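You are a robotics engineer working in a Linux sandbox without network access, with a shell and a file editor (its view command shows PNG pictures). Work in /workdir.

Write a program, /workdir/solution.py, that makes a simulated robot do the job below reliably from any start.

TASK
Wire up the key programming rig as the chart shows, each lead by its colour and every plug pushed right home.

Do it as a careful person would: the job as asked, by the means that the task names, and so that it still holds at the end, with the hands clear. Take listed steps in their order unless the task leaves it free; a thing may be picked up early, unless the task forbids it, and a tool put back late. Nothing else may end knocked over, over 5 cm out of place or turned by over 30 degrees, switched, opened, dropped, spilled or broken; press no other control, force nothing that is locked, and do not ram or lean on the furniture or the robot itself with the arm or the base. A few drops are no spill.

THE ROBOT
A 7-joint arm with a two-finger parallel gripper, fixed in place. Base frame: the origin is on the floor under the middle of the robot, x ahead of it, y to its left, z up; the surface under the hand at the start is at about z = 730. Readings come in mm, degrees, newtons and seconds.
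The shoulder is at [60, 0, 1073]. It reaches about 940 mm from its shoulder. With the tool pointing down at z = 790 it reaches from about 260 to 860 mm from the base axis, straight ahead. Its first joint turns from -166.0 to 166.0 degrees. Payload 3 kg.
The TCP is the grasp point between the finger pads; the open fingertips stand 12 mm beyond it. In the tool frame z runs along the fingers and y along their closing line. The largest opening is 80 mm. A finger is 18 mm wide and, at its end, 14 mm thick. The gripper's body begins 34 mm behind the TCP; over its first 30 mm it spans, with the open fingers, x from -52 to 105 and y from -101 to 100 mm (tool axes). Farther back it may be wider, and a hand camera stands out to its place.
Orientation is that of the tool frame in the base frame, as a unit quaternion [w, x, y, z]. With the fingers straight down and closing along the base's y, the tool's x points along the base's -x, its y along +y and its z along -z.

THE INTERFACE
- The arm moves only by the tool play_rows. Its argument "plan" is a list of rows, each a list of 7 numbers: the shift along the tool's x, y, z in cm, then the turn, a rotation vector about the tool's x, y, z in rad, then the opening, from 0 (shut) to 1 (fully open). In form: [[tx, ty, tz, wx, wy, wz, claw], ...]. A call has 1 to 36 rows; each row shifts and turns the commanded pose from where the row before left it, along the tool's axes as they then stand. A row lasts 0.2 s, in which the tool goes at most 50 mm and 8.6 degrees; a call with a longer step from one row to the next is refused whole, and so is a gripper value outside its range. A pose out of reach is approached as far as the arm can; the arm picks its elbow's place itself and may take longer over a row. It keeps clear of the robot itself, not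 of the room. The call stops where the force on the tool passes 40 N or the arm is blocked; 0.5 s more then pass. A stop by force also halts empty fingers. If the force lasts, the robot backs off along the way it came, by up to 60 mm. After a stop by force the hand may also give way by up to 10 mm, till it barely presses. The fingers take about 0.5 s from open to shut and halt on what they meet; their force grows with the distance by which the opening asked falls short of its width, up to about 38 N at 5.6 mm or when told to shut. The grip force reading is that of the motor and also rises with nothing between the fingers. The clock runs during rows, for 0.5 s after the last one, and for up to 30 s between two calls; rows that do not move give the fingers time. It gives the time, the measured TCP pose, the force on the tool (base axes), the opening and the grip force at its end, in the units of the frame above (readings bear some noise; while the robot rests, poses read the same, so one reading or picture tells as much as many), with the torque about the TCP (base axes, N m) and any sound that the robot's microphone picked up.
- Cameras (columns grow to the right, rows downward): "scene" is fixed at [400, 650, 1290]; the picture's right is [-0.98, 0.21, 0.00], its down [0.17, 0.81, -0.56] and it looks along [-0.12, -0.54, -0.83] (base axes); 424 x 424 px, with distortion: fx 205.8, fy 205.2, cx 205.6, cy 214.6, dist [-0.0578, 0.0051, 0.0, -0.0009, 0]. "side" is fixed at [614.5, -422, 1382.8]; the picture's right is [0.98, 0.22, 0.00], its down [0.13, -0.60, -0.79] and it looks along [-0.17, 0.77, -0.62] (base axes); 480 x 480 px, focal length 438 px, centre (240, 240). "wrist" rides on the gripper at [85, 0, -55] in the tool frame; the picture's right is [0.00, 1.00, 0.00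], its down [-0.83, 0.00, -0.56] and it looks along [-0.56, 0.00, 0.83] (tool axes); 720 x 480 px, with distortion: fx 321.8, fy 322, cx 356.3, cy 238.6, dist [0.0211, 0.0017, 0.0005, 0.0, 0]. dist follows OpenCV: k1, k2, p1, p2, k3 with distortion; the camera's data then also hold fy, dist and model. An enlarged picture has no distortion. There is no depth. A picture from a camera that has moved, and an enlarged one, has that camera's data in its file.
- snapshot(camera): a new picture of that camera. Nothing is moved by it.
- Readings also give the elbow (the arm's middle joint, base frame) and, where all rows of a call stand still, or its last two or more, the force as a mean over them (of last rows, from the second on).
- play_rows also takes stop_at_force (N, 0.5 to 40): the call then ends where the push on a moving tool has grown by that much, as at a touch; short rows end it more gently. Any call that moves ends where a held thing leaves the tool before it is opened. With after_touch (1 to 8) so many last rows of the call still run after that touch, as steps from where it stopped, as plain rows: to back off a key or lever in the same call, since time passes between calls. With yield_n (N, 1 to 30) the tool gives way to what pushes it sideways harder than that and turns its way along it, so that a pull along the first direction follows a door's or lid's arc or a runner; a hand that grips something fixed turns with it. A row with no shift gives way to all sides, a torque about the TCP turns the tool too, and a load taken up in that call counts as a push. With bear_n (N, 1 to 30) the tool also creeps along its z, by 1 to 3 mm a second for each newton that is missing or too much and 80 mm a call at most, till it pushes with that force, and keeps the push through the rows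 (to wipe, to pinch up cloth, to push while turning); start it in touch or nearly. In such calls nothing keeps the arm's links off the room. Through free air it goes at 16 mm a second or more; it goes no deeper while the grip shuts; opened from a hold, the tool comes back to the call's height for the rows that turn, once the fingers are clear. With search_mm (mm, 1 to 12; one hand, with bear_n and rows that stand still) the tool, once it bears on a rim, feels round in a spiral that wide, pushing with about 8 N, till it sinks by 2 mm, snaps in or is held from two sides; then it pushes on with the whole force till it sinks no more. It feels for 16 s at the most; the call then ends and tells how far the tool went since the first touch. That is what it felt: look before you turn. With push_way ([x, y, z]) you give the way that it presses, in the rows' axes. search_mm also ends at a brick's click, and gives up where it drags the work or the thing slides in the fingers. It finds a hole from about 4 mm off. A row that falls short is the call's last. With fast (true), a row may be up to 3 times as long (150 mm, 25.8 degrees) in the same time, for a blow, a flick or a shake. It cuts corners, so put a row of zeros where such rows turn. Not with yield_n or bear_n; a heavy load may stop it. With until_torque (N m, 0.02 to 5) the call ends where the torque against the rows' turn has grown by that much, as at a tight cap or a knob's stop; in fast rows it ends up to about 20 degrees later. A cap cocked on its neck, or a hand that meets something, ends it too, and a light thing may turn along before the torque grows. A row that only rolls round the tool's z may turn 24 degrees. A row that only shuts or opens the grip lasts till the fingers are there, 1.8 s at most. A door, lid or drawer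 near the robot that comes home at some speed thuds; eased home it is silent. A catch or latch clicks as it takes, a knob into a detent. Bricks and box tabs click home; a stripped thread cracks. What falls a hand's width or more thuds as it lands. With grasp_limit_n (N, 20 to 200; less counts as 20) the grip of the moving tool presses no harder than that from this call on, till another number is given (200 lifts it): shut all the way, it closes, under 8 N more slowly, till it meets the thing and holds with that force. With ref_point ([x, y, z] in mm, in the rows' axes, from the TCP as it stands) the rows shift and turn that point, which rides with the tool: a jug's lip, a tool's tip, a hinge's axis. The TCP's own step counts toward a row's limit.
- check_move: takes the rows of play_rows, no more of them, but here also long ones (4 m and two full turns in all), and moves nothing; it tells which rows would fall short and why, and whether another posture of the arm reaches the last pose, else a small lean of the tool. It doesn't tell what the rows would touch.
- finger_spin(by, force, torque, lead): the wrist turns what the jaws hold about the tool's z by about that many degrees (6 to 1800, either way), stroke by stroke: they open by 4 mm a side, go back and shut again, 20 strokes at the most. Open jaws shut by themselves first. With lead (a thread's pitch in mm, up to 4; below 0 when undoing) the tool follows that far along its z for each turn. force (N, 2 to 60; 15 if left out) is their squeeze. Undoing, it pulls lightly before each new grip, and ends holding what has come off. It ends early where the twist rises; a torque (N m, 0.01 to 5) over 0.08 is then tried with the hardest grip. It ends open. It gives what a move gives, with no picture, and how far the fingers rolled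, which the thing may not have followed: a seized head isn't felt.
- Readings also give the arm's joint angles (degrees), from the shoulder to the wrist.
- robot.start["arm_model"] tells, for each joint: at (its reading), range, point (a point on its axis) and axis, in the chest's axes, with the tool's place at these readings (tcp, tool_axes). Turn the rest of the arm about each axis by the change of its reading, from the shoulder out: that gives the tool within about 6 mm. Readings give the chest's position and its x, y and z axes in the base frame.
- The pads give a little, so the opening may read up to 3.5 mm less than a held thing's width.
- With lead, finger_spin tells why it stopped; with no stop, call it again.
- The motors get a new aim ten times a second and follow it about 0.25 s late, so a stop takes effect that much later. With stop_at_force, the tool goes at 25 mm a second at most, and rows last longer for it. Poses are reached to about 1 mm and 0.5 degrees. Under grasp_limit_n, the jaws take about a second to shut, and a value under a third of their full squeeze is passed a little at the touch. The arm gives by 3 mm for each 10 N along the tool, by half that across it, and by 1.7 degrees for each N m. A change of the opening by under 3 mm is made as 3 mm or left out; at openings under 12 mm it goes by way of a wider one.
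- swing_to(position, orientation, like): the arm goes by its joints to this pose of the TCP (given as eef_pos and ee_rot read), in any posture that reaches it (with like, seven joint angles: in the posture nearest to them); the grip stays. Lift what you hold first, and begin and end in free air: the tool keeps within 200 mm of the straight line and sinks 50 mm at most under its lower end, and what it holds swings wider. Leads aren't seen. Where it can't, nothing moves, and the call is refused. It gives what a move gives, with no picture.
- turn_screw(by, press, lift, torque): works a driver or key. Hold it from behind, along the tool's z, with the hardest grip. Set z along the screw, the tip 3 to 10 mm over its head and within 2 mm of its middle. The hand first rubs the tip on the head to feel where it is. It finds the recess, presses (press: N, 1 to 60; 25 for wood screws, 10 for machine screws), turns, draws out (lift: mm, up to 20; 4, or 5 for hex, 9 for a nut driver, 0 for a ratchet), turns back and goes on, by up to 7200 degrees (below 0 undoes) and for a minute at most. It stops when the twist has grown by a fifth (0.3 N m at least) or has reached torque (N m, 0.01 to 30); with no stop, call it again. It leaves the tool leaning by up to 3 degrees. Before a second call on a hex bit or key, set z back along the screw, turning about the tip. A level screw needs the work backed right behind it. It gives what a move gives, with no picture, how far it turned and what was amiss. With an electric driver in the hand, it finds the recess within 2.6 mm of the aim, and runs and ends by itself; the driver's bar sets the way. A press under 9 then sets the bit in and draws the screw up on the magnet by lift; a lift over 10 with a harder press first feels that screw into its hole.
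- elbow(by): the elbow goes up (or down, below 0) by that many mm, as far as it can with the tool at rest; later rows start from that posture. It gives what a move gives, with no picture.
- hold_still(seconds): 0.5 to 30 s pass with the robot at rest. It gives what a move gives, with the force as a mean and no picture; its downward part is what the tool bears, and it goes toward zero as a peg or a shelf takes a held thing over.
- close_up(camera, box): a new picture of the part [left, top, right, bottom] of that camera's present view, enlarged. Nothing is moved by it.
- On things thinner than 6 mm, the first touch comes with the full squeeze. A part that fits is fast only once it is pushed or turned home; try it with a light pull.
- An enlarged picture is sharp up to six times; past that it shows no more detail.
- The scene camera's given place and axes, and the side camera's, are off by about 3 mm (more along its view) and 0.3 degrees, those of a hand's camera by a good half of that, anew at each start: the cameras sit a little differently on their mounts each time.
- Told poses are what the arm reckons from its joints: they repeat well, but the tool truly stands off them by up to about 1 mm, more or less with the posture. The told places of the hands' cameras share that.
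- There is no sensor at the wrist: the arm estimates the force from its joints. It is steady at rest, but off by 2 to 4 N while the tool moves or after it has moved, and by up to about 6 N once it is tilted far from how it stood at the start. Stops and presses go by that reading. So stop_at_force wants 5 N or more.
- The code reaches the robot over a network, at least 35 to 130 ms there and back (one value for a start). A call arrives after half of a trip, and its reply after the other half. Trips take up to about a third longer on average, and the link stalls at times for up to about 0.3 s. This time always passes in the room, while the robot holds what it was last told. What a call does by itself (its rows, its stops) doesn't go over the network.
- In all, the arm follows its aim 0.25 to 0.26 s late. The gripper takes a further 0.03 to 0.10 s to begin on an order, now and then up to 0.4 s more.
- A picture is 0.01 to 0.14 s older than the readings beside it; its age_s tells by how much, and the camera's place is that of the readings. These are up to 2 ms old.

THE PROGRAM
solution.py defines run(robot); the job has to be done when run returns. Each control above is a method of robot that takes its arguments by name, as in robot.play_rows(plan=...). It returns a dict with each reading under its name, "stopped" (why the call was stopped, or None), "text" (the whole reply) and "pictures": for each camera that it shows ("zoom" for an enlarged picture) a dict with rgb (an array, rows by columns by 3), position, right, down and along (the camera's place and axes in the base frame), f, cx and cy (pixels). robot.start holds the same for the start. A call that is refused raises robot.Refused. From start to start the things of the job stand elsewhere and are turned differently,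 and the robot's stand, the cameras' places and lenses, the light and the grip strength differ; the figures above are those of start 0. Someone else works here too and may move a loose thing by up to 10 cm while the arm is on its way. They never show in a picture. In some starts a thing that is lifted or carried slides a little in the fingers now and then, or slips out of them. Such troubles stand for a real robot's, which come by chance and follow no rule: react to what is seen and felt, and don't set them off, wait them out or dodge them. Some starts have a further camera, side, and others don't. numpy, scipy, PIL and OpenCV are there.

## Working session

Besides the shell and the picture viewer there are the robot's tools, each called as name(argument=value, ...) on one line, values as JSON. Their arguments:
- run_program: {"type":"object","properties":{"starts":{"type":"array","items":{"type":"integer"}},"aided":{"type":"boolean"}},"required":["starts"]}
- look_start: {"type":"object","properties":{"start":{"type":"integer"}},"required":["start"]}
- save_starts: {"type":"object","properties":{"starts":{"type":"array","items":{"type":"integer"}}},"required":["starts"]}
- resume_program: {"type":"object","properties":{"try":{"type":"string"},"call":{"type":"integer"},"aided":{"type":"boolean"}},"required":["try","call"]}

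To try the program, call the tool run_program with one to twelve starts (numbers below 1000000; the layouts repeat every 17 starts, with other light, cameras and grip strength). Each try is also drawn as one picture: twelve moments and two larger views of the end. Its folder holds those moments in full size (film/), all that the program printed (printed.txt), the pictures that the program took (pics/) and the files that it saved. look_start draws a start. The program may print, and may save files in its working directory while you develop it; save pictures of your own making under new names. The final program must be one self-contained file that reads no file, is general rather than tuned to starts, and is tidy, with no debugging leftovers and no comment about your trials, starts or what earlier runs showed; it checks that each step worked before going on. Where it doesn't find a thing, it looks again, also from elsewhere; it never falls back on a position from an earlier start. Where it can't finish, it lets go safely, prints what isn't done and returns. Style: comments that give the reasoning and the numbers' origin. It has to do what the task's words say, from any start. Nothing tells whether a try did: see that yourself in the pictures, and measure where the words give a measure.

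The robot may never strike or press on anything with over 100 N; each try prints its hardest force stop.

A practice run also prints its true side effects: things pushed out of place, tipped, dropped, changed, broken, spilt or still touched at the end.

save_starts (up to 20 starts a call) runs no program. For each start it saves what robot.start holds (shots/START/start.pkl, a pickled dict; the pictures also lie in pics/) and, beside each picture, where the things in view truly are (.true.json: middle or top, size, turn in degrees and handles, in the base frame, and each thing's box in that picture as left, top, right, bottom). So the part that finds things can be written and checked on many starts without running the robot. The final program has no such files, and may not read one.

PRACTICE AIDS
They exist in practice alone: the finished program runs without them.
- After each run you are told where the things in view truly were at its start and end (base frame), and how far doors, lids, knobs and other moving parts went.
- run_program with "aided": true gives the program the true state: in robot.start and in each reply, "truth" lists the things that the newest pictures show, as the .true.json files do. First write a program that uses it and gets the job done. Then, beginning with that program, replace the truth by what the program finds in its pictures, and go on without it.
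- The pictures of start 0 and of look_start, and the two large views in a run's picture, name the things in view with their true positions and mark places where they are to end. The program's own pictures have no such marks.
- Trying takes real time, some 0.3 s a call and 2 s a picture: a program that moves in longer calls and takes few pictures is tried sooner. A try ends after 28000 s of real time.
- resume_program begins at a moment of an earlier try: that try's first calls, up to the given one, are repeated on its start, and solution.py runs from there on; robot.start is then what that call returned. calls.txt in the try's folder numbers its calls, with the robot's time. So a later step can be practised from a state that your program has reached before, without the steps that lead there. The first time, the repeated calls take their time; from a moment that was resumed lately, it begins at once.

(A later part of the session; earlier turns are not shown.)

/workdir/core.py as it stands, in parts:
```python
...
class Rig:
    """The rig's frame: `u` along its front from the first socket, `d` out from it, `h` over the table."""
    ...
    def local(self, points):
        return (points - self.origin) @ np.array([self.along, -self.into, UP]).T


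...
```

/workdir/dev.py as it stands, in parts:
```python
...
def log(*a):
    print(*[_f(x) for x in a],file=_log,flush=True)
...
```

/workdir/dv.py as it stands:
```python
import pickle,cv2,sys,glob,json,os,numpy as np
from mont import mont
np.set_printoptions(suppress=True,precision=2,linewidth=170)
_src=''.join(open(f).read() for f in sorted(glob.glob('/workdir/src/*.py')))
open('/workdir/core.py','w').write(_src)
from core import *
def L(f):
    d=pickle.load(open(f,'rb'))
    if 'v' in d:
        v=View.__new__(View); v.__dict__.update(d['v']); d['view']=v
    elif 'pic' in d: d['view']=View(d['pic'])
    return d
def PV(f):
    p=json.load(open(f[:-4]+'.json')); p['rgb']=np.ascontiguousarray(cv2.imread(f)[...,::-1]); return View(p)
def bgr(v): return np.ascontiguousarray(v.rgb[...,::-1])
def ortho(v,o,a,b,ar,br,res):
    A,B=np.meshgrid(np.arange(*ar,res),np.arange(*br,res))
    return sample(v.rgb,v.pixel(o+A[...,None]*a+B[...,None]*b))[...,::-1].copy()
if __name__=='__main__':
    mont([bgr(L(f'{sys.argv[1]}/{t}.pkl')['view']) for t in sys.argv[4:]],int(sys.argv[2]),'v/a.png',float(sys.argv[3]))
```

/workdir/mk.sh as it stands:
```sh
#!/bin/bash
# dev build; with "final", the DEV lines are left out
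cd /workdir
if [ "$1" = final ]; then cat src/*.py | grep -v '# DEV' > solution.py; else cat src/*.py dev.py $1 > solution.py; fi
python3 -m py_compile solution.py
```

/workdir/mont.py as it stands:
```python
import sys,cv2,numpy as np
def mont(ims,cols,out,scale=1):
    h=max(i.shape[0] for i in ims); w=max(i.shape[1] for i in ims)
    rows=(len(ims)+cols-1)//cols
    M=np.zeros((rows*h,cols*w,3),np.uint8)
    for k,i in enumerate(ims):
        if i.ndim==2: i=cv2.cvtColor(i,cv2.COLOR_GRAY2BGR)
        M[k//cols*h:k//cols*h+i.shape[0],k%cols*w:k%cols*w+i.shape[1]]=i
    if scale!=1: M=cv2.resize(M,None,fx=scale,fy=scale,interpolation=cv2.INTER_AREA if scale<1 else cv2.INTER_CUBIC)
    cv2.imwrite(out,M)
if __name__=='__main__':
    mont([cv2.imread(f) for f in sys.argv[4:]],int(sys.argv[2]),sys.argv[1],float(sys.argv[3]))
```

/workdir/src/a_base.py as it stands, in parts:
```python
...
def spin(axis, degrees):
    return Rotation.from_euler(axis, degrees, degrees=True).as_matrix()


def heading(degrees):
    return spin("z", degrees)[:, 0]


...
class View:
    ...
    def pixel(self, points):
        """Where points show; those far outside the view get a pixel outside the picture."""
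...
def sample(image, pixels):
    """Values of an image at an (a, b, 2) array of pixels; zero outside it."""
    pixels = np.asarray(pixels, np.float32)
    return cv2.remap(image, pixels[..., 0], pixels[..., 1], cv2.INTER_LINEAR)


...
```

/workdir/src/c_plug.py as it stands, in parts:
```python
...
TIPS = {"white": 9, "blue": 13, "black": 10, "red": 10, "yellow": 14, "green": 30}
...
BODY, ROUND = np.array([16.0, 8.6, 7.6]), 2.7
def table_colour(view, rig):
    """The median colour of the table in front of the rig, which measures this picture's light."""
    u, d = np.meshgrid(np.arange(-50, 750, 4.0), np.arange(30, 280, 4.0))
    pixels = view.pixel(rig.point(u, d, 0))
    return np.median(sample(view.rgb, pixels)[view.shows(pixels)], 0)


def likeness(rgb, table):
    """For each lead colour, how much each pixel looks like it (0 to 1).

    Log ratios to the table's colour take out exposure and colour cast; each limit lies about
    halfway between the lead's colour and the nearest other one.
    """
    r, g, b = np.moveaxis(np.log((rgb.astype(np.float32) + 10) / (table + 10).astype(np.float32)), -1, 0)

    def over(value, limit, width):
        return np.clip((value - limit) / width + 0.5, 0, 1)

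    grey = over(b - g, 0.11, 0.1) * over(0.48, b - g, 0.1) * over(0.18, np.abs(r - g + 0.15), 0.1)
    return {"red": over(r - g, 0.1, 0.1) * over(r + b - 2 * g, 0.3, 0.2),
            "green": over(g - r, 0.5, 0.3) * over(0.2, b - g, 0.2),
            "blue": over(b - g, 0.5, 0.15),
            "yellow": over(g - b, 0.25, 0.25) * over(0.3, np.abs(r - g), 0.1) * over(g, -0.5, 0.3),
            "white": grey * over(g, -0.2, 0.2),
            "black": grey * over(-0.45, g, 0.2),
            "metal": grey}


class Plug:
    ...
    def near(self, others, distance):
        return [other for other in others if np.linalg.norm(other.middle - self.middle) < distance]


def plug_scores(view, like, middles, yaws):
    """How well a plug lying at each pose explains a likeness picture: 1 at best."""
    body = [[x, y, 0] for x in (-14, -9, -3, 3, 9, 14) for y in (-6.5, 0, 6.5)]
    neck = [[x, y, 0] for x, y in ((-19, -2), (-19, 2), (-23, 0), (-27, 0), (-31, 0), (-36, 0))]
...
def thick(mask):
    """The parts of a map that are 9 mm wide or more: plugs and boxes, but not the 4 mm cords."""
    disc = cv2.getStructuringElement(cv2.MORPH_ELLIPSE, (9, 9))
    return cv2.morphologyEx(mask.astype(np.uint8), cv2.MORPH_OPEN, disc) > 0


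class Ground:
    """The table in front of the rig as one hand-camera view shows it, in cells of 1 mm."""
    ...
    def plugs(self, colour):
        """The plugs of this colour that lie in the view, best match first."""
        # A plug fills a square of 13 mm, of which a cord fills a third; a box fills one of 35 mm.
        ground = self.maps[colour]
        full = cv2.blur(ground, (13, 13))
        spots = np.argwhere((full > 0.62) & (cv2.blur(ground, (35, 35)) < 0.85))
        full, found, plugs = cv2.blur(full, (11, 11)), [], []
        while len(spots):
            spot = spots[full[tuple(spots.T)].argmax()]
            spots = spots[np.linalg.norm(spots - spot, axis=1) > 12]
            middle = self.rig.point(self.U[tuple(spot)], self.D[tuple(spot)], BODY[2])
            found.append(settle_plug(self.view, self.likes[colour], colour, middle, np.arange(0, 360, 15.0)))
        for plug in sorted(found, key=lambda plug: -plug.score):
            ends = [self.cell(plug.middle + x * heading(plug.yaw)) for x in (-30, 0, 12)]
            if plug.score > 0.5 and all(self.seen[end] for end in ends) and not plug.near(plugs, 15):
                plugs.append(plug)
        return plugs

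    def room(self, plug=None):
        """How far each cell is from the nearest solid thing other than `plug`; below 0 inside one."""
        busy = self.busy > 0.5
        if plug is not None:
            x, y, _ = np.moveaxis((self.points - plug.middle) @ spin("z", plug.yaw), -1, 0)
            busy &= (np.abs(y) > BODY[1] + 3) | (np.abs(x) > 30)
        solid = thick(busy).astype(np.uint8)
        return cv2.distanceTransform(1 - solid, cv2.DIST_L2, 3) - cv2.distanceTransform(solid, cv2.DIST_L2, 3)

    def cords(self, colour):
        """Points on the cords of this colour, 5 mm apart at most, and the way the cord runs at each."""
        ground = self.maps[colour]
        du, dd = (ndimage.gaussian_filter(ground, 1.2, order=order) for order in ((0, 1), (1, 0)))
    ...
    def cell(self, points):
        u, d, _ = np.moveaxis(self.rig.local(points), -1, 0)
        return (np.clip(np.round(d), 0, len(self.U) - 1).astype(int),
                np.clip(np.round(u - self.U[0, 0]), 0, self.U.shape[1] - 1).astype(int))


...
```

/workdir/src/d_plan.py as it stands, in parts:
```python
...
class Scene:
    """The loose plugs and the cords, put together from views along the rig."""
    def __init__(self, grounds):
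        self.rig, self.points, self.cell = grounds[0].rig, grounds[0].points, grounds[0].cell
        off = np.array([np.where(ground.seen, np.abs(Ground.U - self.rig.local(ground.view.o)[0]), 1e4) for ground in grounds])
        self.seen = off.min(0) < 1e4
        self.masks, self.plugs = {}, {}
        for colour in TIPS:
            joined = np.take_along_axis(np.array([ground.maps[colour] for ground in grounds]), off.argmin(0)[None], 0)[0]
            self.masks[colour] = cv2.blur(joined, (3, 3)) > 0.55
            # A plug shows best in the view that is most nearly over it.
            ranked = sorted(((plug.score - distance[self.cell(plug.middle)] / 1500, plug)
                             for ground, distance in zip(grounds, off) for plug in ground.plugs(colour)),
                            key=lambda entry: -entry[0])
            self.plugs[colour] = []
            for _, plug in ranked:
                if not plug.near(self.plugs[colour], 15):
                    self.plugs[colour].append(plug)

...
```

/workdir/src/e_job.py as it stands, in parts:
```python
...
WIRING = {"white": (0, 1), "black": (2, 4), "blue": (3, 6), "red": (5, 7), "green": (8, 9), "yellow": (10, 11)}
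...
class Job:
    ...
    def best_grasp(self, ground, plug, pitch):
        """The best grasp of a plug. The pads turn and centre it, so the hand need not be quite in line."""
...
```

```bash
cd /workdir && cat > t21.py <<'E'
from dv import *
R=pickle.load(open('rigs.pkl','rb'))
for s in range(12):
    rig=Rig(np.r_[R[s][0][:2],730],R[s][1])
    G=[Ground(L(f'runs/008_start{s}/top{i}.pkl')['view'],rig) for i in range(3)]
    sc=Scene(G)
    print(s,[rig.local(g.view.o).round() for g in G][0],' | '.join(c[:3]+' '+' '.join(f'{p.score:.2f}@{rig.local(p.middle)[0]:.0f},{rig.local(p.middle)[1]:.0f}' for p in sc.plugs[c][:3]) for c in WIRING if len(sc.plugs[c])!=2 or min(p.score for p in sc.plugs[c])<0.8))
E
python3 t21.py
```

```text
0 [ 65. 198. 301.] whi 1.00@259,96 1.00@211,118 0.61@-84,167 | yel 1.00@325,80 1.00@376,80 0.66@-79,83
1 [ 55. 206. 301.] whi 0.97@262,139 0.98@209,136 0.56@-84,230 | red 1.00@555,140 1.00@508,161 0.59@559,157 | yel 0.96@266,67 0.92@311,91 0.66@-79,84
2 [ 48. 202. 300.] whi 1.00@259,99 1.00@206,103 0.74@261,114 | yel 0.99@358,74 0.68@-79,83 0.59@-109,82
3 [ 63. 207. 301.] whi 1.00@259,137 1.00@207,131 0.59@-85,166 | red 1.00@541,127 1.00@588,103 0.58@546,143 | yel 1.00@308,138 1.00@359,125 0.66@-80,82
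4 [ 62. 207. 301.] whi 0.98@259,111 1.00@208,99 0.65@207,116 | blu 1.00@435,58 0.65@431,75 | red 1.00@546,96 1.00@498,77 0.70@489,91 | gre 0.99@37,125 1.00@-16,134 0.68@42,142 | yel 0.99@320,97 1.00@367,119 0.66@-79,84
5 [ 57. 221. 300.] whi 1.00@274,86 1.00@222,82 0.65@223,98 | red 1.00@541,85 1.00@489,91 0.69@491,107 | yel 1.00@311,117 1.00@364,117 0.66@-80,81
6 [ 56. 198. 301.] whi 1.00@250,127 1.00@203,103 0.63@197,119 | red 1.00@526,97 1.00@575,115 0.72@567,132 | yel 0.99@298,93 1.00@350,100 0.66@-79,83
7 [ 56. 217. 300.] whi 1.00@260,71 0.65@252,87 0.59@-81,231 | blu 1.00@401,80 | red 1.00@559,78 1.00@606,99 0.65@594,115 | yel 0.99@286,169 0.93@238,159 0.65@-77,86
8 [ 65. 204. 301.] whi 1.00@279,87 1.00@227,85 0.57@-85,230 | yel 1.00@313,164 1.00@358,137 0.64@-79,82
9 [ 55. 213. 300.] whi 1.00@267,140 1.00@217,124 0.64@214,139 | blu 1.00@475,88 1.00@423,80 0.67@423,95 | gre 1.00@59,114 1.00@6,112 0.70@58,130 | yel 0.99@326,110 0.99@379,103 0.65@-79,81
10 [ 86. 220. 301.] whi 1.00@276,129 1.00@224,127 0.60@278,146 | yel 0.98@317,76 1.00@369,83 0.63@-81,122
11 [ 56. 206. 300.] whi 0.99@276,99 1.00@224,103 0.69@223,119 | red 1.00@551,91 1.00@602,90 0.71@601,109 | yel 0.98@323,72 1.00@375,80 0.66@-79,83
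```

```bash
cd /workdir && python3 - <<'E'
p='src/c_plug.py'; s=open(p).read()
s=s.replace('''        return [other for other in others if np.linalg.norm(other.middle - self.middle) < distance]
''','''        return [other for other in others if np.linalg.norm(other.middle - self.middle) < distance]

    def among(self, others):
        """Whether its middle lies in one of the others, which makes it a second match of the same plug."""
        return any(np.all(np.abs((self.middle - other.middle) @ spin("z", other.yaw))[:2] < (28, 13)) for other in others)
''')
s=s.replace("and not plug.near(plugs, 15):","and not plug.among(plugs):")
s=s.replace('''        # A plug fills a square of 13 mm, of which a cord fills a third; a box fills one of 35 mm.
        ground = self.maps[colour]
        full = cv2.blur(ground, (13, 13))
        spots = np.argwhere((full > 0.62) & (cv2.blur(ground, (35, 35)) < 0.85))
''','''        # A plug fills a square of 13 mm, of which a cord fills a third; only a box fills one of 41 mm.
        full = cv2.blur(self.maps[colour], (13, 13))
        boxes = cv2.dilate((cv2.blur(self.busy, (41, 41)) > 0.85).astype(np.uint8), np.ones((41, 41)))
        spots = np.argwhere((full > 0.62) & (boxes == 0))
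''')
open(p,'w').write(s)
p='src/d_plan.py'; s=open(p).read()
s=s.replace("if not plug.near(self.plugs[colour], 15):","if not plug.among(self.plugs[colour]):")
open(p,'w').write(s)
E
python3 t21.py; python3 - <<'E'
import os; os.chdir('/workdir')
import sys; sys.path.insert(0,'/workdir')
from dv import *
d=L('runs/013_start10/002_over.pkl'); rig=Rig(d['rig']['origin'],d['rig']['yaw']); g=Ground(d['view'],rig)
print(rig.local(d['view'].o), np.where(g.seen[:,500])[0][[0,-1]], np.where(g.seen[100])[0][[0,-1]]-200)
ims=[]
for f in ['084_near','075_near','059_near']:
    d=L(f'runs/013_start10/{f}.pkl'); g=Ground(d['view'],rig)
    im=np.dstack([g.busy*255]*3).astype(np.uint8); im[g.room()<0]=(0,0,255)
    for c in TIPS:
        P,W=g.cords(c)
        for p,w in zip(P,W):
            a,b=g.cell(p),g.cell(p+6*heading(w+90)); cv2.line(im,(int(a[1]),int(a[0])),(int(b[1]),int(b[0])),(0,255,0),1)
    u=int(rig.local(d['pos'])[0])+200
    ims+= [cv2.resize(im[:,max(u-210,0):max(u-210,0)+420],(720,480),interpolation=cv2.INTER_NEAREST),bgr(d['view'])]
mont(ims,2,'v/a.png',.9)
E
```

```text
0 [ 65. 198. 301.] 
1 [ 55. 206. 301.] yel 0.96@266,67 0.92@311,91 0.51@298,134
2 [ 48. 202. 300.] yel 0.99@358,74
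3 [ 63. 207. 301.] 
4 [ 62. 207. 301.] blu 1.00@435,58
5 [ 57. 221. 300.] 
6 [ 56. 198. 301.] 
7 [ 56. 217. 300.] whi 1.00@260,71 0.62@212,82 | blu 1.00@401,80 0.59@389,89
8 [ 65. 204. 301.] 
9 [ 55. 213. 300.] 
10 [ 86. 220. 301.] 
11 [ 56. 206. 300.] 
[301.63 180.62 332.19] [  1 279] [-68 664]
```

View /workdir/v/a.png

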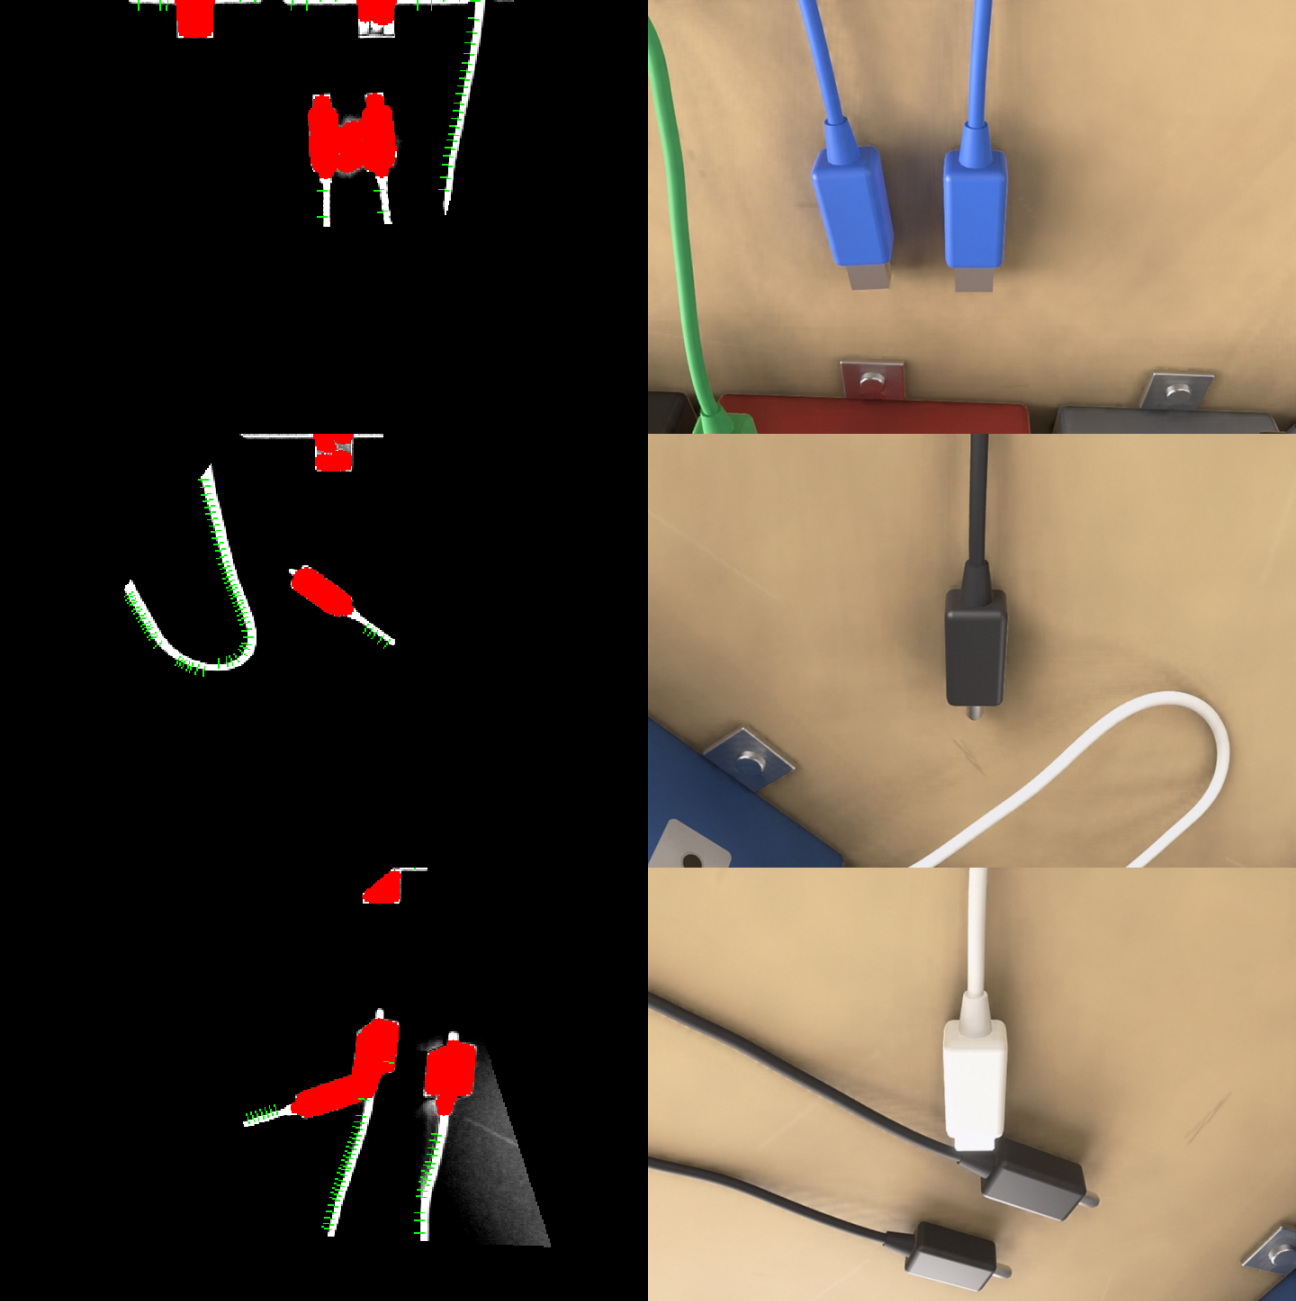

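```bash
cd /workdir && cat > t22.py <<'E'
from dv import *
def lr(v,tab,px):
    x=sample(cv2.GaussianBlur(v.rgb,(0,0),.7),np.array(px,float).reshape(1,-1,2))[0].astype(float)
    r,g,b=np.log((x+10)/(tab+10)).T; return np.c_[g,r-g,b-g]
d=L('runs/013_start10/084_near.pkl'); rig=Rig(d['rig']['origin'],d['rig']['yaw']); v=d['view']; tab=table_colour(v,rig)
print('shadow',lr(v,tab,[(300,240),(280,250),(320,230),(300,200)]),'tip',lr(v,tab,[(362,312),(245,305)]))
R=pickle.load(open('rigs.pkl','rb'))
for s in range(12):
    rig=Rig(np.r_[R[s][0][:2],730],R[s][1]); out=[];outw=[]
    for f in glob.glob(f'runs/008_start{s}/top*.pkl')+glob.glob(f'runs/008_start{s}/near*.pkl'):
        v=L(f)['view']; g=Ground(v,rig)
        for c,o in (('black',out),('white',outw)):
          for p in g.plugs(c):
            if p.score>.85:
                pts=np.array([[x,y,0] for x in range(-12,13,3) for y in range(-6,7,2)])@spin('z',p.yaw).T+p.middle
                o.append(lr(v,g.table,v.pixel(pts)))
    print(s,'black',*[np.percentile(np.vstack(out)[:,k],[2,50,98]) for k in range(3)],'white',*[np.percentile(np.vstack(outw)[:,k],[2,50,98]) for k in range(3)])
E
python3 t22.py
```

```text
shadow [[-0.84 -0.01  0.23]
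 [-0.9  -0.02  0.21]
 [-0.8  -0.04  0.17]
 [-0.74 -0.06  0.23]] tip [[-0.27 -0.05  0.16]
 [-0.28 -0.07  0.16]]
0 black [-1.14 -0.86 -0.48] [-0.16 -0.12 -0.09] [0.2  0.25 0.28] white [0.18 0.33 0.46] [-0.16 -0.15 -0.12] [0.19 0.22 0.26]
1 black [-1.01 -0.82 -0.55] [-0.15 -0.13 -0.09] [0.22 0.25 0.29] white [0.15 0.34 0.47] [-0.16 -0.14 -0.12] [0.19 0.23 0.3 ]
2 black [-1.22 -0.88 -0.35] [-0.15 -0.13 -0.09] [0.22 0.26 0.3 ] white [0.19 0.29 0.44] [-0.13 -0.1  -0.09] [0.21 0.23 0.25]
3 black [-1.08 -0.88 -0.37] [-0.14 -0.12 -0.09] [0.21 0.25 0.28] white [0.17 0.31 0.39] [-0.13 -0.11 -0.09] [0.2  0.24 0.29]
4 black [-1.03 -0.83 -0.49] [-0.16 -0.13 -0.11] [0.21 0.24 0.28] white [0.1  0.35 0.46] [-0.16 -0.14 -0.11] [0.18 0.22 0.24]
5 black [-1.11 -0.94 -0.81] [-0.15 -0.13 -0.09] [0.22 0.26 0.29] white [0.2  0.31 0.45] [-0.16 -0.14 -0.12] [0.2  0.22 0.29]
6 black [-1.1  -0.98 -0.7 ] [-0.14 -0.12 -0.05] [0.22 0.25 0.29] white [0.22 0.3  0.35] [-0.13 -0.11 -0.09] [0.19 0.21 0.22]
7 black [-1.06 -0.92 -0.64] [-0.14 -0.12 -0.09] [0.22 0.25 0.3 ] white [0.04 0.36 0.47] [-0.2  -0.17 -0.09] [0.17 0.22 0.29]
8 black [-1.06 -0.86 -0.53] [-0.16 -0.12 -0.09] [0.2  0.25 0.29] white [0.14 0.39 0.52] [-0.18 -0.13 -0.11] [0.19 0.21 0.27]
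9 black [-1.35 -1.06 -0.61] [-0.14 -0.11 -0.08] [0.23 0.28 0.34] white [0.19 0.33 0.41] [-0.22 -0.16 -0.13] [0.23 0.26 0.33]
10 black [-1.01 -0.83 -0.3 ] [-0.14 -0.12 -0.09] [0.22 0.26 0.28] white [0.12 0.34 0.42] [-0.16 -0.15 -0.1 ] [0.19 0.24 0.27]
11 black [-0.99 -0.87 -0.64] [-0.16 -0.12 -0.09] [0.21 0.26 0.3 ] white [0.12 0.31 0.42] [-0.22 -0.17 -0.11] [0.19 0.24 0.26]
```

```bash
cd /workdir && python3 - <<'E'
p='src/c_plug.py'; s=open(p).read()
s=s.replace('''            "black": grey * over(-0.45, g, 0.2),
            "metal": grey}''','''            "black": grey * over(-0.4, g, 0.2) * over(-0.06, r - g, 0.05)}''')
s=s.replace('''        solid = thick(busy).astype(np.uint8)
''','''        solid = thick(busy).astype(np.uint8)
        # Metal tips take on the colours round them, so they are drawn in from where their plugs lie.
        for other in (other for colour in TIPS for other in self.plugs(colour) if plug is None or not other.among([plug])):
            tip = np.array([[x, y, 0] for x in range(TIPS[other.colour]) for y in range(-2, 3)]) + [BODY[0], 0, 0]
            solid[self.cell(other.middle + tip @ spin("z", other.yaw).T)] = 1
''')
open(p,'w').write(s)
E
python3 t21.py; cat > t23.py <<'E'
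from dv import *
import time
class R: pass
j=Job.__new__(Job)
for f in sorted(glob.glob(f'runs/{sys.argv[1]}/*near.pkl')):
    d=L(f); j.rig=rig=Rig(d['rig']['origin'],d['rig']['yaw']); j.seated=set(); t=time.time(); g=Ground(d['view'],rig)
    p=min((p for c in TIPS for p in g.plugs(c)),key=lambda p:np.linalg.norm(d['view'].pixel(p.middle)-[360,240]))
    c,pose,o=j.best_grasp(g,p,10)
    print(f[-12:],p.colour,round(p.score,2),round(c,1),round(pose[1]-p.yaw),round(o,1),((pose[0]-p.middle)@spin('z',p.yaw)).round(1),round(time.time()-t,1))
E
python3 t23.py 013_start10; ./mk.sh
```

```text
0 [ 65. 198. 301.] 
1 [ 55. 206. 301.] yel 0.96@266,67 0.92@311,91 0.51@298,134
2 [ 48. 202. 300.] yel 0.99@358,74
3 [ 63. 207. 301.] 
4 [ 62. 207. 301.] blu 1.00@435,58
5 [ 57. 221. 300.] 
6 [ 56. 198. 301.] 
7 [ 56. 217. 300.] whi 1.00@260,71 0.62@212,82 | blu 1.00@401,80 0.59@389,89
8 [ 65. 204. 301.] 
9 [ 55. 213. 300.] 
10 [ 86. 220. 301.] 
11 [ 56. 206. 300.] 
004_near.pkl red 1.0 0.0 0 27.2 [-2.9 -0.   9.3] 0.3
007_near.pkl red 1.0 0.0 0 27.2 [-2.9  0.   9.3] 0.3
012_near.pkl yellow 1.0 0.0 0 27.2 [-2.9 -0.   9.3] 0.4
019_near.pkl yellow 0.99 0.0 0 27.2 [-2.9 -0.   9.3] 0.4
028_near.pkl blue 1.0 0.1 0 27.2 [-2.9 -0.   9.3] 0.3
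031_near.pkl blue 1.0 0.0 0 27.2 [-2.9 -0.   9.3] 0.3
036_near.pkl green 1.0 0.0 0 27.2 [-2.9 -0.   9.3] 0.4
043_near.pkl green 1.0 0.0 0 27.2 [-2.9 -0.   9.3] 0.4
052_near.pkl white 1.0 0.0 0 27.2 [-2.9  0.   9.3] 0.4
059_near.pkl white 1.0 0.0 0 27.2 [-2.9 -0.   9.3] 0.3
068_near.pkl black 1.0 0.0 0 27.2 [-2.9  0.   9.3] 0.3
075_near.pkl black 1.0 0.0 0 27.2 [-2.9 -0.   9.3] 0.3
084_near.pkl blue 1.0 24.6 -30 37.3 [-8.7  2.7  9.3] 0.4
```

run_program(starts=[10,3,7], aided=true)

```text
start 10: the program ran to its end; ended at 643 s after 467 calls; force stops 1, the hardest at 41 N; side effects: none; picture: runs/014_start10/film.png
truly, at the start (base frame, mm): green lead middle [210.0, 378.0, 734.0]; green plug middle [233.0, 480.0, 737.0], turned -28.0 degrees; green plug middle [280.0, 456.0, 737.0], turned -25.0 degrees; black lead middle [241.0, 298.0, 734.0]; black plug middle [299.0, 378.0, 737.0], turned -49.0 degrees; black plug middle [326.0, 330.0, 737.0], turned -50.0 degrees; white lead middle [334.0, 203.0, 734.0]; white plug middle [383.0, 284.0, 737.0], turned -48.0 degrees; white plug middle [418.0, 246.0, 737.0], turned -47.0 degrees; yellow lead middle [430.0, 174.0, 734.0]; yellow plug middle [487.0, 253.0, 737.0], turned -51.0 degrees; yellow plug middle [520.0, 213.0, 737.0], turned -51.0 degrees; blue lead middle [475.0, 9.0, 734.0]; blue plug middle [479.0, 105.0, 737.0], turned -17.0 degrees; blue plug middle [529.0, 90.0, 737.0], turned -17.0 degrees; red lead middle [569.0, 19.0, 734.0]
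truly, at the end (base frame, mm): green lead middle [542.0, 159.0, 752.0]; green plug middle [589.0, 249.0, 772.0], turned -45.0 degrees; green plug middle [631.0, 208.0, 772.0], turned -45.0 degrees; black lead middle [357.0, 344.0, 754.0]; black plug middle [383.0, 441.0, 772.0], turned -45.0 degrees; black plug middle [453.0, 371.0, 772.0], turned -45.0 degrees; white lead middle [264.0, 439.0, 752.0]; white plug middle [304.0, 520.0, 772.0], turned -45.0 degrees; white plug middle [354.0, 470.0, 772.0], turned -45.0 degrees; yellow lead middle [615.0, 82.0, 757.0]; yellow plug middle [655.0, 172.0, 772.0], turned -45.0 degrees; yellow plug middle [705.0, 122.0, 772.0], turned -45.0 degrees; blue lead middle [410.0, 298.0, 756.0]; blue plug middle [414.0, 412.0, 772.0], turned -45.0 degrees; blue plug middle [524.0, 303.0, 772.0], turned -46.0 degrees; red lead middle [454.0, 245.0, 756.0]
the fingers did not get hold of the white plug
the white plug had to be pulled into the open
the blue plug had to be pulled into the open

start 3: the program ran to its end; ended at 670 s after 492 calls; force stops 0; side effects: none; picture: runs/014_start3/film.png
truly, at the start (base frame, mm): green lead middle [375.0, 412.0, 736.0]; green plug middle [402.0, 512.0, 737.0], turned -30.0 degrees; green plug middle [448.0, 489.0, 738.0], turned -29.0 degrees; black lead middle [401.0, 377.0, 734.0]; black plug middle [482.0, 437.0, 737.0], turned -63.0 degrees; black plug middle [488.0, 384.0, 737.0], turned -66.0 degrees; white lead middle [491.0, 249.0, 734.0]; white plug middle [545.0, 326.0, 737.0], turned -51.0 degrees; white plug middle [578.0, 286.0, 737.0], turned -51.0 degrees; yellow lead middle [590.0, 157.0, 734.0]; yellow plug middle [613.0, 251.0, 737.0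], turned -29.0 degrees; yellow plug middle [658.0, 226.0, 737.0], turned -29.0 degrees; blue lead middle [697.0, 100.0, 734.0]; blue plug middle [710.0, 196.0, 737.0], turned -23.0 degrees; blue plug middle [758.0, 176.0, 737.0], turned -23.0 degrees; red lead middle [783.0, -2.0, 734.0]
truly, at the end (base frame, mm): green lead middle [718.0, 195.0, 752.0]; green plug middle [766.0, 285.0, 772.0], turned -45.0 degrees; green plug middle [808.0, 243.0, 772.0], turned -45.0 degrees; black lead middle [533.0, 380.0, 753.0]; black plug middle [560.0, 476.0, 772.0], turned -45.0 degrees; black plug middle [630.0, 407.0, 772.0], turned -45.0 degrees; white lead middle [442.0, 468.0, 757.0]; white plug middle [481.0, 555.0, 772.0], turned -45.0 degrees; white plug middle [530.0, 506.0, 772.0], turned -45.0 degrees; yellow lead middle [792.0, 118.0, 756.0]; yellow plug middle [832.0, 208.0, 772.0], turned -45.0 degrees; yellow plug middle [882.0, 157.0, 772.0], turned -45.0 degrees; blue lead middle [586.0, 334.0, 756.0]; blue plug middle [591.0, 448.0, 772.0], turned -45.0 degrees; blue plug middle [700.0, 338.0, 772.0], turned -46.0 degrees; red lead middle [631.0, 282.0, 755.0]
the white plug sits too far askew in the fingers
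the way with the red lead is blocked
the way with the red lead is blocked

start 7: the program ran to its end; ended at 853 s after 600 calls; force stops 0; side effects: none; picture: runs/014_start7/film.png
truly, at the start (base frame, mm): green lead middle [144.0, 424.0, 734.0]; green plug middle [196.0, 515.0, 737.0], turned -44.0 degrees; green plug middle [234.0, 479.0, 737.0], turned -44.0 degrees; black lead middle [229.0, 320.0, 734.0]; black plug middle [264.0, 408.0, 737.0], turned -38.0 degrees; black plug middle [305.0, 376.0, 737.0], turned -38.0 degrees; white lead middle [333.0, 292.0, 734.0]; white plug middle [383.0, 377.0, 737.0], turned -54.0 degrees; white plug middle [414.0, 335.0, 737.0], turned -54.0 degrees; yellow lead middle [274.0, 216.0, 734.0]; yellow plug middle [338.0, 289.0, 738.0], turned -57.0 degrees; yellow plug middle [367.0, 245.0, 737.0], turned -56.0 degrees; blue lead middle [519.0, 133.0, 734.0]; blue plug middle [510.0, 229.0, 737.0], turned -10.0 degrees; blue plug middle [561.0, 220.0, 737.0], turned -9.0 degrees; red lead middle [544.0, 66.0, 735.0]
truly, at the end (base frame, mm): green lead middle [506.0, 194.0, 752.0]; green plug middle [554.0, 285.0, 772.0], turned -45.0 degrees; green plug middle [596.0, 243.0, 772.0], turned -45.0 degrees; black lead middle [321.0, 380.0, 754.0]; black plug middle [348.0, 476.0, 772.0], turned -45.0 degrees; black plug middle [418.0, 406.0, 772.0], turned -45.0 degrees; white lead middle [243.0, 459.0, 755.0]; white plug middle [269.0, 555.0, 772.0], turned -45.0 degrees; white plug middle [318.0, 506.0, 772.0], turned -45.0 degrees; yellow lead middle [543.0, 94.0, 746.0]; yellow plug middle [620.0, 207.0, 772.0], turned -45.0 degrees; yellow plug middle [613.0, 1.0, 738.0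], turned -97.0 degrees; blue lead middle [375.0, 334.0, 756.0]; blue plug middle [379.0, 448.0, 772.0], turned -45.0 degrees; blue plug middle [489.0, 338.0, 772.0], turned -45.0 degrees; red lead middle [419.0, 281.0, 756.0]
the white lead slipped out of the fingers
the white lead slipped out of the fingers
the white plug sits too far askew in the fingers
the way with the white lead is blocked
the fingers did not get hold of the yellow plug
the yellow plug had to be pulled into the open
the fingers did not get hold of the yellow plug
the fingers did not get hold of the yellow cord
the white plug had to be pulled into the open
the yellow plug had to be pulled into the open
the fingers did not get hold of the yellow plug
the fingers did not get hold of the yellow cord
the yellow plug had to be pulled into the open
```

```bash
cd /workdir; cat > lg.sh <<'E'
#!/bin/bash
# short form of a run's log
grep -vE "^   \[|  down e|  push|^socket|^   state" runs/$1/log.txt | sed -E "s/^plan \{[^}]*\}/plan/; s/'//g; s/ +/ /g" | cut -c1-${2:-200}
E
chmod +x lg.sh; ./lg.sh 014_start7 230; grep -E "^   \[" runs/014_start7/log.txt | tail -1
```

```text
rig [279.9 565. 730.4] 44.97 [ 3.8 1.4 -4. ] last 715
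plan 71.6 [[yellow, 675.0], [blue, 330.0], [green, None], [white, None], [black, None], [blue, None], [red, None], [yellow, None]]
pick yellow [285.6 167.2 7.6] -11.97 0.94 cost 0.45 twist 0.0 open 27.2 pitch 10
 truth hung [227.9 224.6 123.6] 4 [825.0, 882.0] hand [236.9 156.6 410. ]
 truth hung [237. 150.4 399.6] 90 [1123.0, 1138.0] hand [236.9 156.6 410. ]
 truth over [678.3 137.4 121.6] 4 [824.0, 881.0] hand [685.4 70.3 409.3]
 truth over [685.3 63.9 399.6] 90 [1122.0, 1137.0] hand [685.4 70.3 409.3]
pick yellow [638.3 126.8 7.6] 17.03 0.96 cost 0.0 twist 0.0 open 27.2 pitch 10
plan 29.96 [[blue, 330.0], [green, None], [white, None], [black, None], [blue, None], [red, None], [yellow, None]]
pick blue [399.4 77.7 7.6] 35.03 1.0 cost 1.0 twist -10.0 open 30.64 pitch 10
pick blue [410.2 76.5 7.6] -14.97 1.0 cost 0.04 twist 0.0 open 27.2 pitch 10
plan 0.0 [[green, None], [white, None], [black, None], [blue, None], [red, None], [yellow, None]]
pick green [ 28. 105.8 7.6] 0.03 1.0 cost 0.0 twist 0.0 open 27.2 pitch 10
 truth hung [-29.5 169.6 119.6] 4 [813.0, 886.0] hand [-23.8 104.1 410.5]
 truth hung [-23.9 89. 400.6] 90 [1123.0, 1138.0] hand [-23.8 104.1 410.5]
 truth over [423. 136.8 118.6] 4 [813.0, 886.0] hand [427.8 70.4 410. ]
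 truth over [427.9 55.5 400.6] 90 [1123.0, 1138.0] hand [427.8 70.4 410. ]
held [-0.9 -0. 10. ] 10 -> [-3.6 -0.1 10.1] 10.3 share 0.71
pick green [386.2 136.3 7.6] 55.03 1.0 cost 0.0 twist 0.0 open 27.2 pitch 10
held [-1. 0. 10.] 10 -> [-1.3 -0.2 9.9] 9.95 share 0.73
plan 0.0 [[white, None], [black, None], [blue, None], [red, None], [yellow, None]]
pick white [206.6 62. 7.6] -7.97 1.0 cost 0.0 twist 0.0 open 27.2 pitch 10
 slip e [0. 0. 0.] F [-0.4, 0.0, 0.3] o 0.0 22.6 j [104, 23, -36, 141, 38, 14, -6] [heard: thud, stopped in row 7: the held thing left the tool; the commanded pose is now the measured one]
TROUBLE the white lead slipped out of the fingers
plan 0.0 [[white, None], [black, None], [blue, None], [red, None], [yellow, None]]
pick white [160. 52.9 7.6] -1.97 1.0 cost 0.0 twist 0.0 open 27.2 pitch 10
 slip e [0. 0. 0.] F [-0.5, -0.1, 0.4] o 0.0 23.4 j [102, 23, -38, 141, 44, 14, -17] [stopped in row 4: the held thing left the tool; the commanded pose is now the measured one]
TROUBLE the white lead slipped out of the fingers
plan 0.0 [[white, None], [black, None], [blue, None], [red, None], [yellow, None]]
pick white [160.6 50.8 7.6] -1.97 1.0 cost 0.0 twist 0.0 open 27.2 pitch 10
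held [-1.4 -0. 9.9] 10 -> [-4. -0.2 10. ] 9.6 share 0.88
pick white [177.2 91.6 7.6] -66.97 0.87 cost 3.0 twist 30.0 open 40.25 pitch 10
held [-1.2 -0. 9.7] 10 -> [ 3.6 -0.1 6.2] 16.04 share 0.53
TROUBLE the white plug sits too far askew in the fingers
pick white [74.3 50.4 7.6] -28.97 1.0 cost 6.35 twist 30.0 open 40.25 pitch 10
held [-6.5 -0. 11.7] 10 -> [-13.9 0.1 13.1] 8.9 share 0.48
 haul e [0. 0. 0.] F [-2.2, 0.0, -0.2] o 16.3 29.8 j [164, -98, -99, 128, -111, 84, 68] [out of reach, approached as far as the arm can: row 2 (row 2: joint 1, 2 at its end (1 is at the shoulder); short by 4.0 mm and 0.0 degrees)]
TROUBLE the way with the white lead is blocked
plan 0.0 [[black, None], [blue, None], [red, None], [yellow, None]]
pick black [141.1 119.3 7.6] 14.03 1.0 cost 0.0 twist 0.0 open 27.2 pitch 10
held [-1.2 0. 10. ] 10 -> [-3.9 -0.1 10.5] 9.77 share 0.72
pick black [104.1 107.7 7.6] 57.03 0.96 cost 0.0 twist 0.0 open 27.2 pitch 10
held [-1.6 -0. 9.5] 10 -> [-1.6 -0. 9.5] 10.04 share 0.68
plan 0.0 [[blue, None], [red, None], [yellow, None]]
pick blue [304. 93.4 7.6] 3.03 1.0 cost 6.38 twist 0.0 open 24.2 pitch 10
held [-3.2 -0. 10.7] 10 -> [-4.8 -0.1 10.5] 10.55 share 0.59
pick blue [300.8 92. 7.6] -55.97 1.0 cost 7.29 twist 30.0 open 40.25 pitch 10
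held [-0.2 -0. 9.6] 10 -> [-1.9 -0.1 9.6] 10.44 share 0.6
plan 0.0 [[red, None], [yellow, None]]
pick red [557.9 74.3 7.6] -30.97 1.0 cost 3.0 twist 20.0 open 34.86 pitch 10
held [-1.9 -0. 10.6] 10 -> [-3. -0.2 10.8] 10.06 share 0.7
pick red [381.3 151.3 7.6] -63.97 0.68 cost 0.4 twist 0.0 open 27.2 pitch 10
held [ 1.2 -0. 10. ] 10 -> [ 2.6 -0.2 9.2] 9.03 share 0.78
plan 0 [[yellow, None]]
pick yellow [648.2 94.5 7.6] -2.97 1.0 cost 0.0 twist 0.0 open 27.2 pitch 10
held [ 1.4 0. 10.3] 10 -> [ 0.2 -0.1 10. ] 9.83 share 0.79
pick yellow [653.9 99.2 7.6] -58.97 0.99 cost 0.0 twist 0.0 open 27.2 pitch 10
 short e [3.1 0.8 1.3] F [-0.2, -0.1, 0.8] o 27.3 0.1 j [41, 42, -34, 116, 45, 25, -12] []
 snag e [3.1 0.8 1.3] F [-0.2, -0.1, 0.8] o 27.3 0.1 j [41, 42, -34, 116, 45, 25, -12] []
TROUBLE the fingers did not get hold of the yellow plug
pick yellow [653.7 99.2 7.6] -57.97 0.92 cost 0.0 twist 0.0 open 27.2 pitch 10
tug yellow [628. 115. 5.] -60.71 cost 0.16 from target 1.86
 cord e [3.1 0.2 0.6] F [-0.8, 0.3, 1.7] o 5.7 29.6 j [35, 44, -28, 116, 42, 25, -9] []
TROUBLE the yellow plug had to be pulled into the open
pick yellow [655.5 120.2 7.6] -60.97 0.95 cost 0.0 twist 0.0 open 27.2 pitch 10
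 short e [3.1 0.6 0.6] F [-0.4, 0.5, 0.9] o 26.8 0.0 j [34, 38, -29, 120, 38, 20, -8] []
 snag e [3.1 0.6 0.6] F [-0.4, 0.5, 0.9] o 26.8 0.0 j [34, 38, -29, 120, 38, 20, -8] []
TROUBLE the fingers did not get hold of the yellow plug
pick yellow [655.5 121.2 7.6] -59.97 0.96 cost 0.0 twist 0.0 open 27.2 pitch 10
tug yellow [624. 137. 5.] -61.9 cost 0.32 from target 3.8
 short e [3.3 1.1 1.6] F [-1.4, -0.4, -0.5] o 18.7 0.0 j [36, 36, -30, 123, 37, 26, -5] []
 snag e [3.3 1.1 1.6] F [-1.4, -0.4, -0.5] o 18.7 0.0 j [36, 36, -30, 123, 37, 26, -5] []
TROUBLE the fingers did not get hold of the yellow cord
pick white [93.3 46.9 7.6] -31.97 1.0 cost 16.69 twist 20.0 open 31.86 pitch 10
tug white [ 57. 115. 5.] -25.42 cost 3.78 from target 45.32
 cord e [ 0.9 -1.5 -0.4] F [-0.8, 0.0, 0.9] o 2.6 29.8 j [78, 30, -8, 140, 3, 8, 48] []
TROUBLE the white plug had to be pulled into the open
pick yellow [655.4 120.4 7.6] -59.97 0.93 cost 0.0 twist 0.0 open 27.2 pitch 10
tug yellow [613. 142. 5.] -68.19 cost 1.31 from target 15.68
 cord e [3.4 1.3 0.5] F [-1.9, -0.4, 1.3] o 2.9 30.2 j [29, 39, -21, 123, 35, 19, 3] []
TROUBLE the yellow plug had to be pulled into the open
pick white [102.6 122.9 7.6] -48.97 0.99 cost 0.0 twist 0.0 open 27.2 pitch 10
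held [-0.8 -0. 9.9] 10 -> [-2. -0.2 9.6] 10.44 share 0.86
pick yellow [644.1 139.3 7.6] -52.97 1.0 cost 0.0 twist 0.0 open 27.2 pitch 10
 short e [ 2.9 1.7 -0. ] F [-0.7, 0.9, 1.3] o 27.3 0.0 j [15, 31, -12, 127, 17, 13, -2] []
 snag e [ 2.9 1.7 -0. ] F [-0.7, 0.9, 1.3] o 27.3 0.0 j [15, 31, -12, 127, 17, 13, -2] []
TROUBLE the fingers did not get hold of the yellow plug
pick yellow [644.1 139.2 7.6] -52.97 1.0 cost 0.0 twist 0.0 open 27.2 pitch 10
tug yellow [615. 162. 5.] -51.8 cost 0.41 from target 4.95
 short e [ 3.1 1.1 -0. ] F [0.5, -0.3, 1.6] o 18.3 0.1 j [15, 28, -11, 130, 14, 18, -2] []
 snag e [ 3.1 1.1 -0. ] F [0.5, -0.3, 1.6] o 18.3 0.1 j [15, 28, -11, 130, 14, 18, -2] []
TROUBLE the fingers did not get hold of the yellow cord
pick yellow [644.7 139.9 7.6] -51.97 1.0 cost 0.0 twist 0.0 open 27.2 pitch 10
tug yellow [606. 168. 5.] -57.5 cost 1.32 from target 15.87
 cord e [3. 1. 0.2] F [-0.6, -0.1, 1.8] o 2.9 30.1 j [13, 34, -8, 130, 17, 13, 2] []
TROUBLE the yellow plug had to be pulled into the open
END [0, 1, 2, 3, 4, 5, 6, 7, 8, 9, 10] {white: 5, blue: 0, black: 0, red: 0, yellow: 8, green: 0}
   [173_end] t 853.0 real 1041
```

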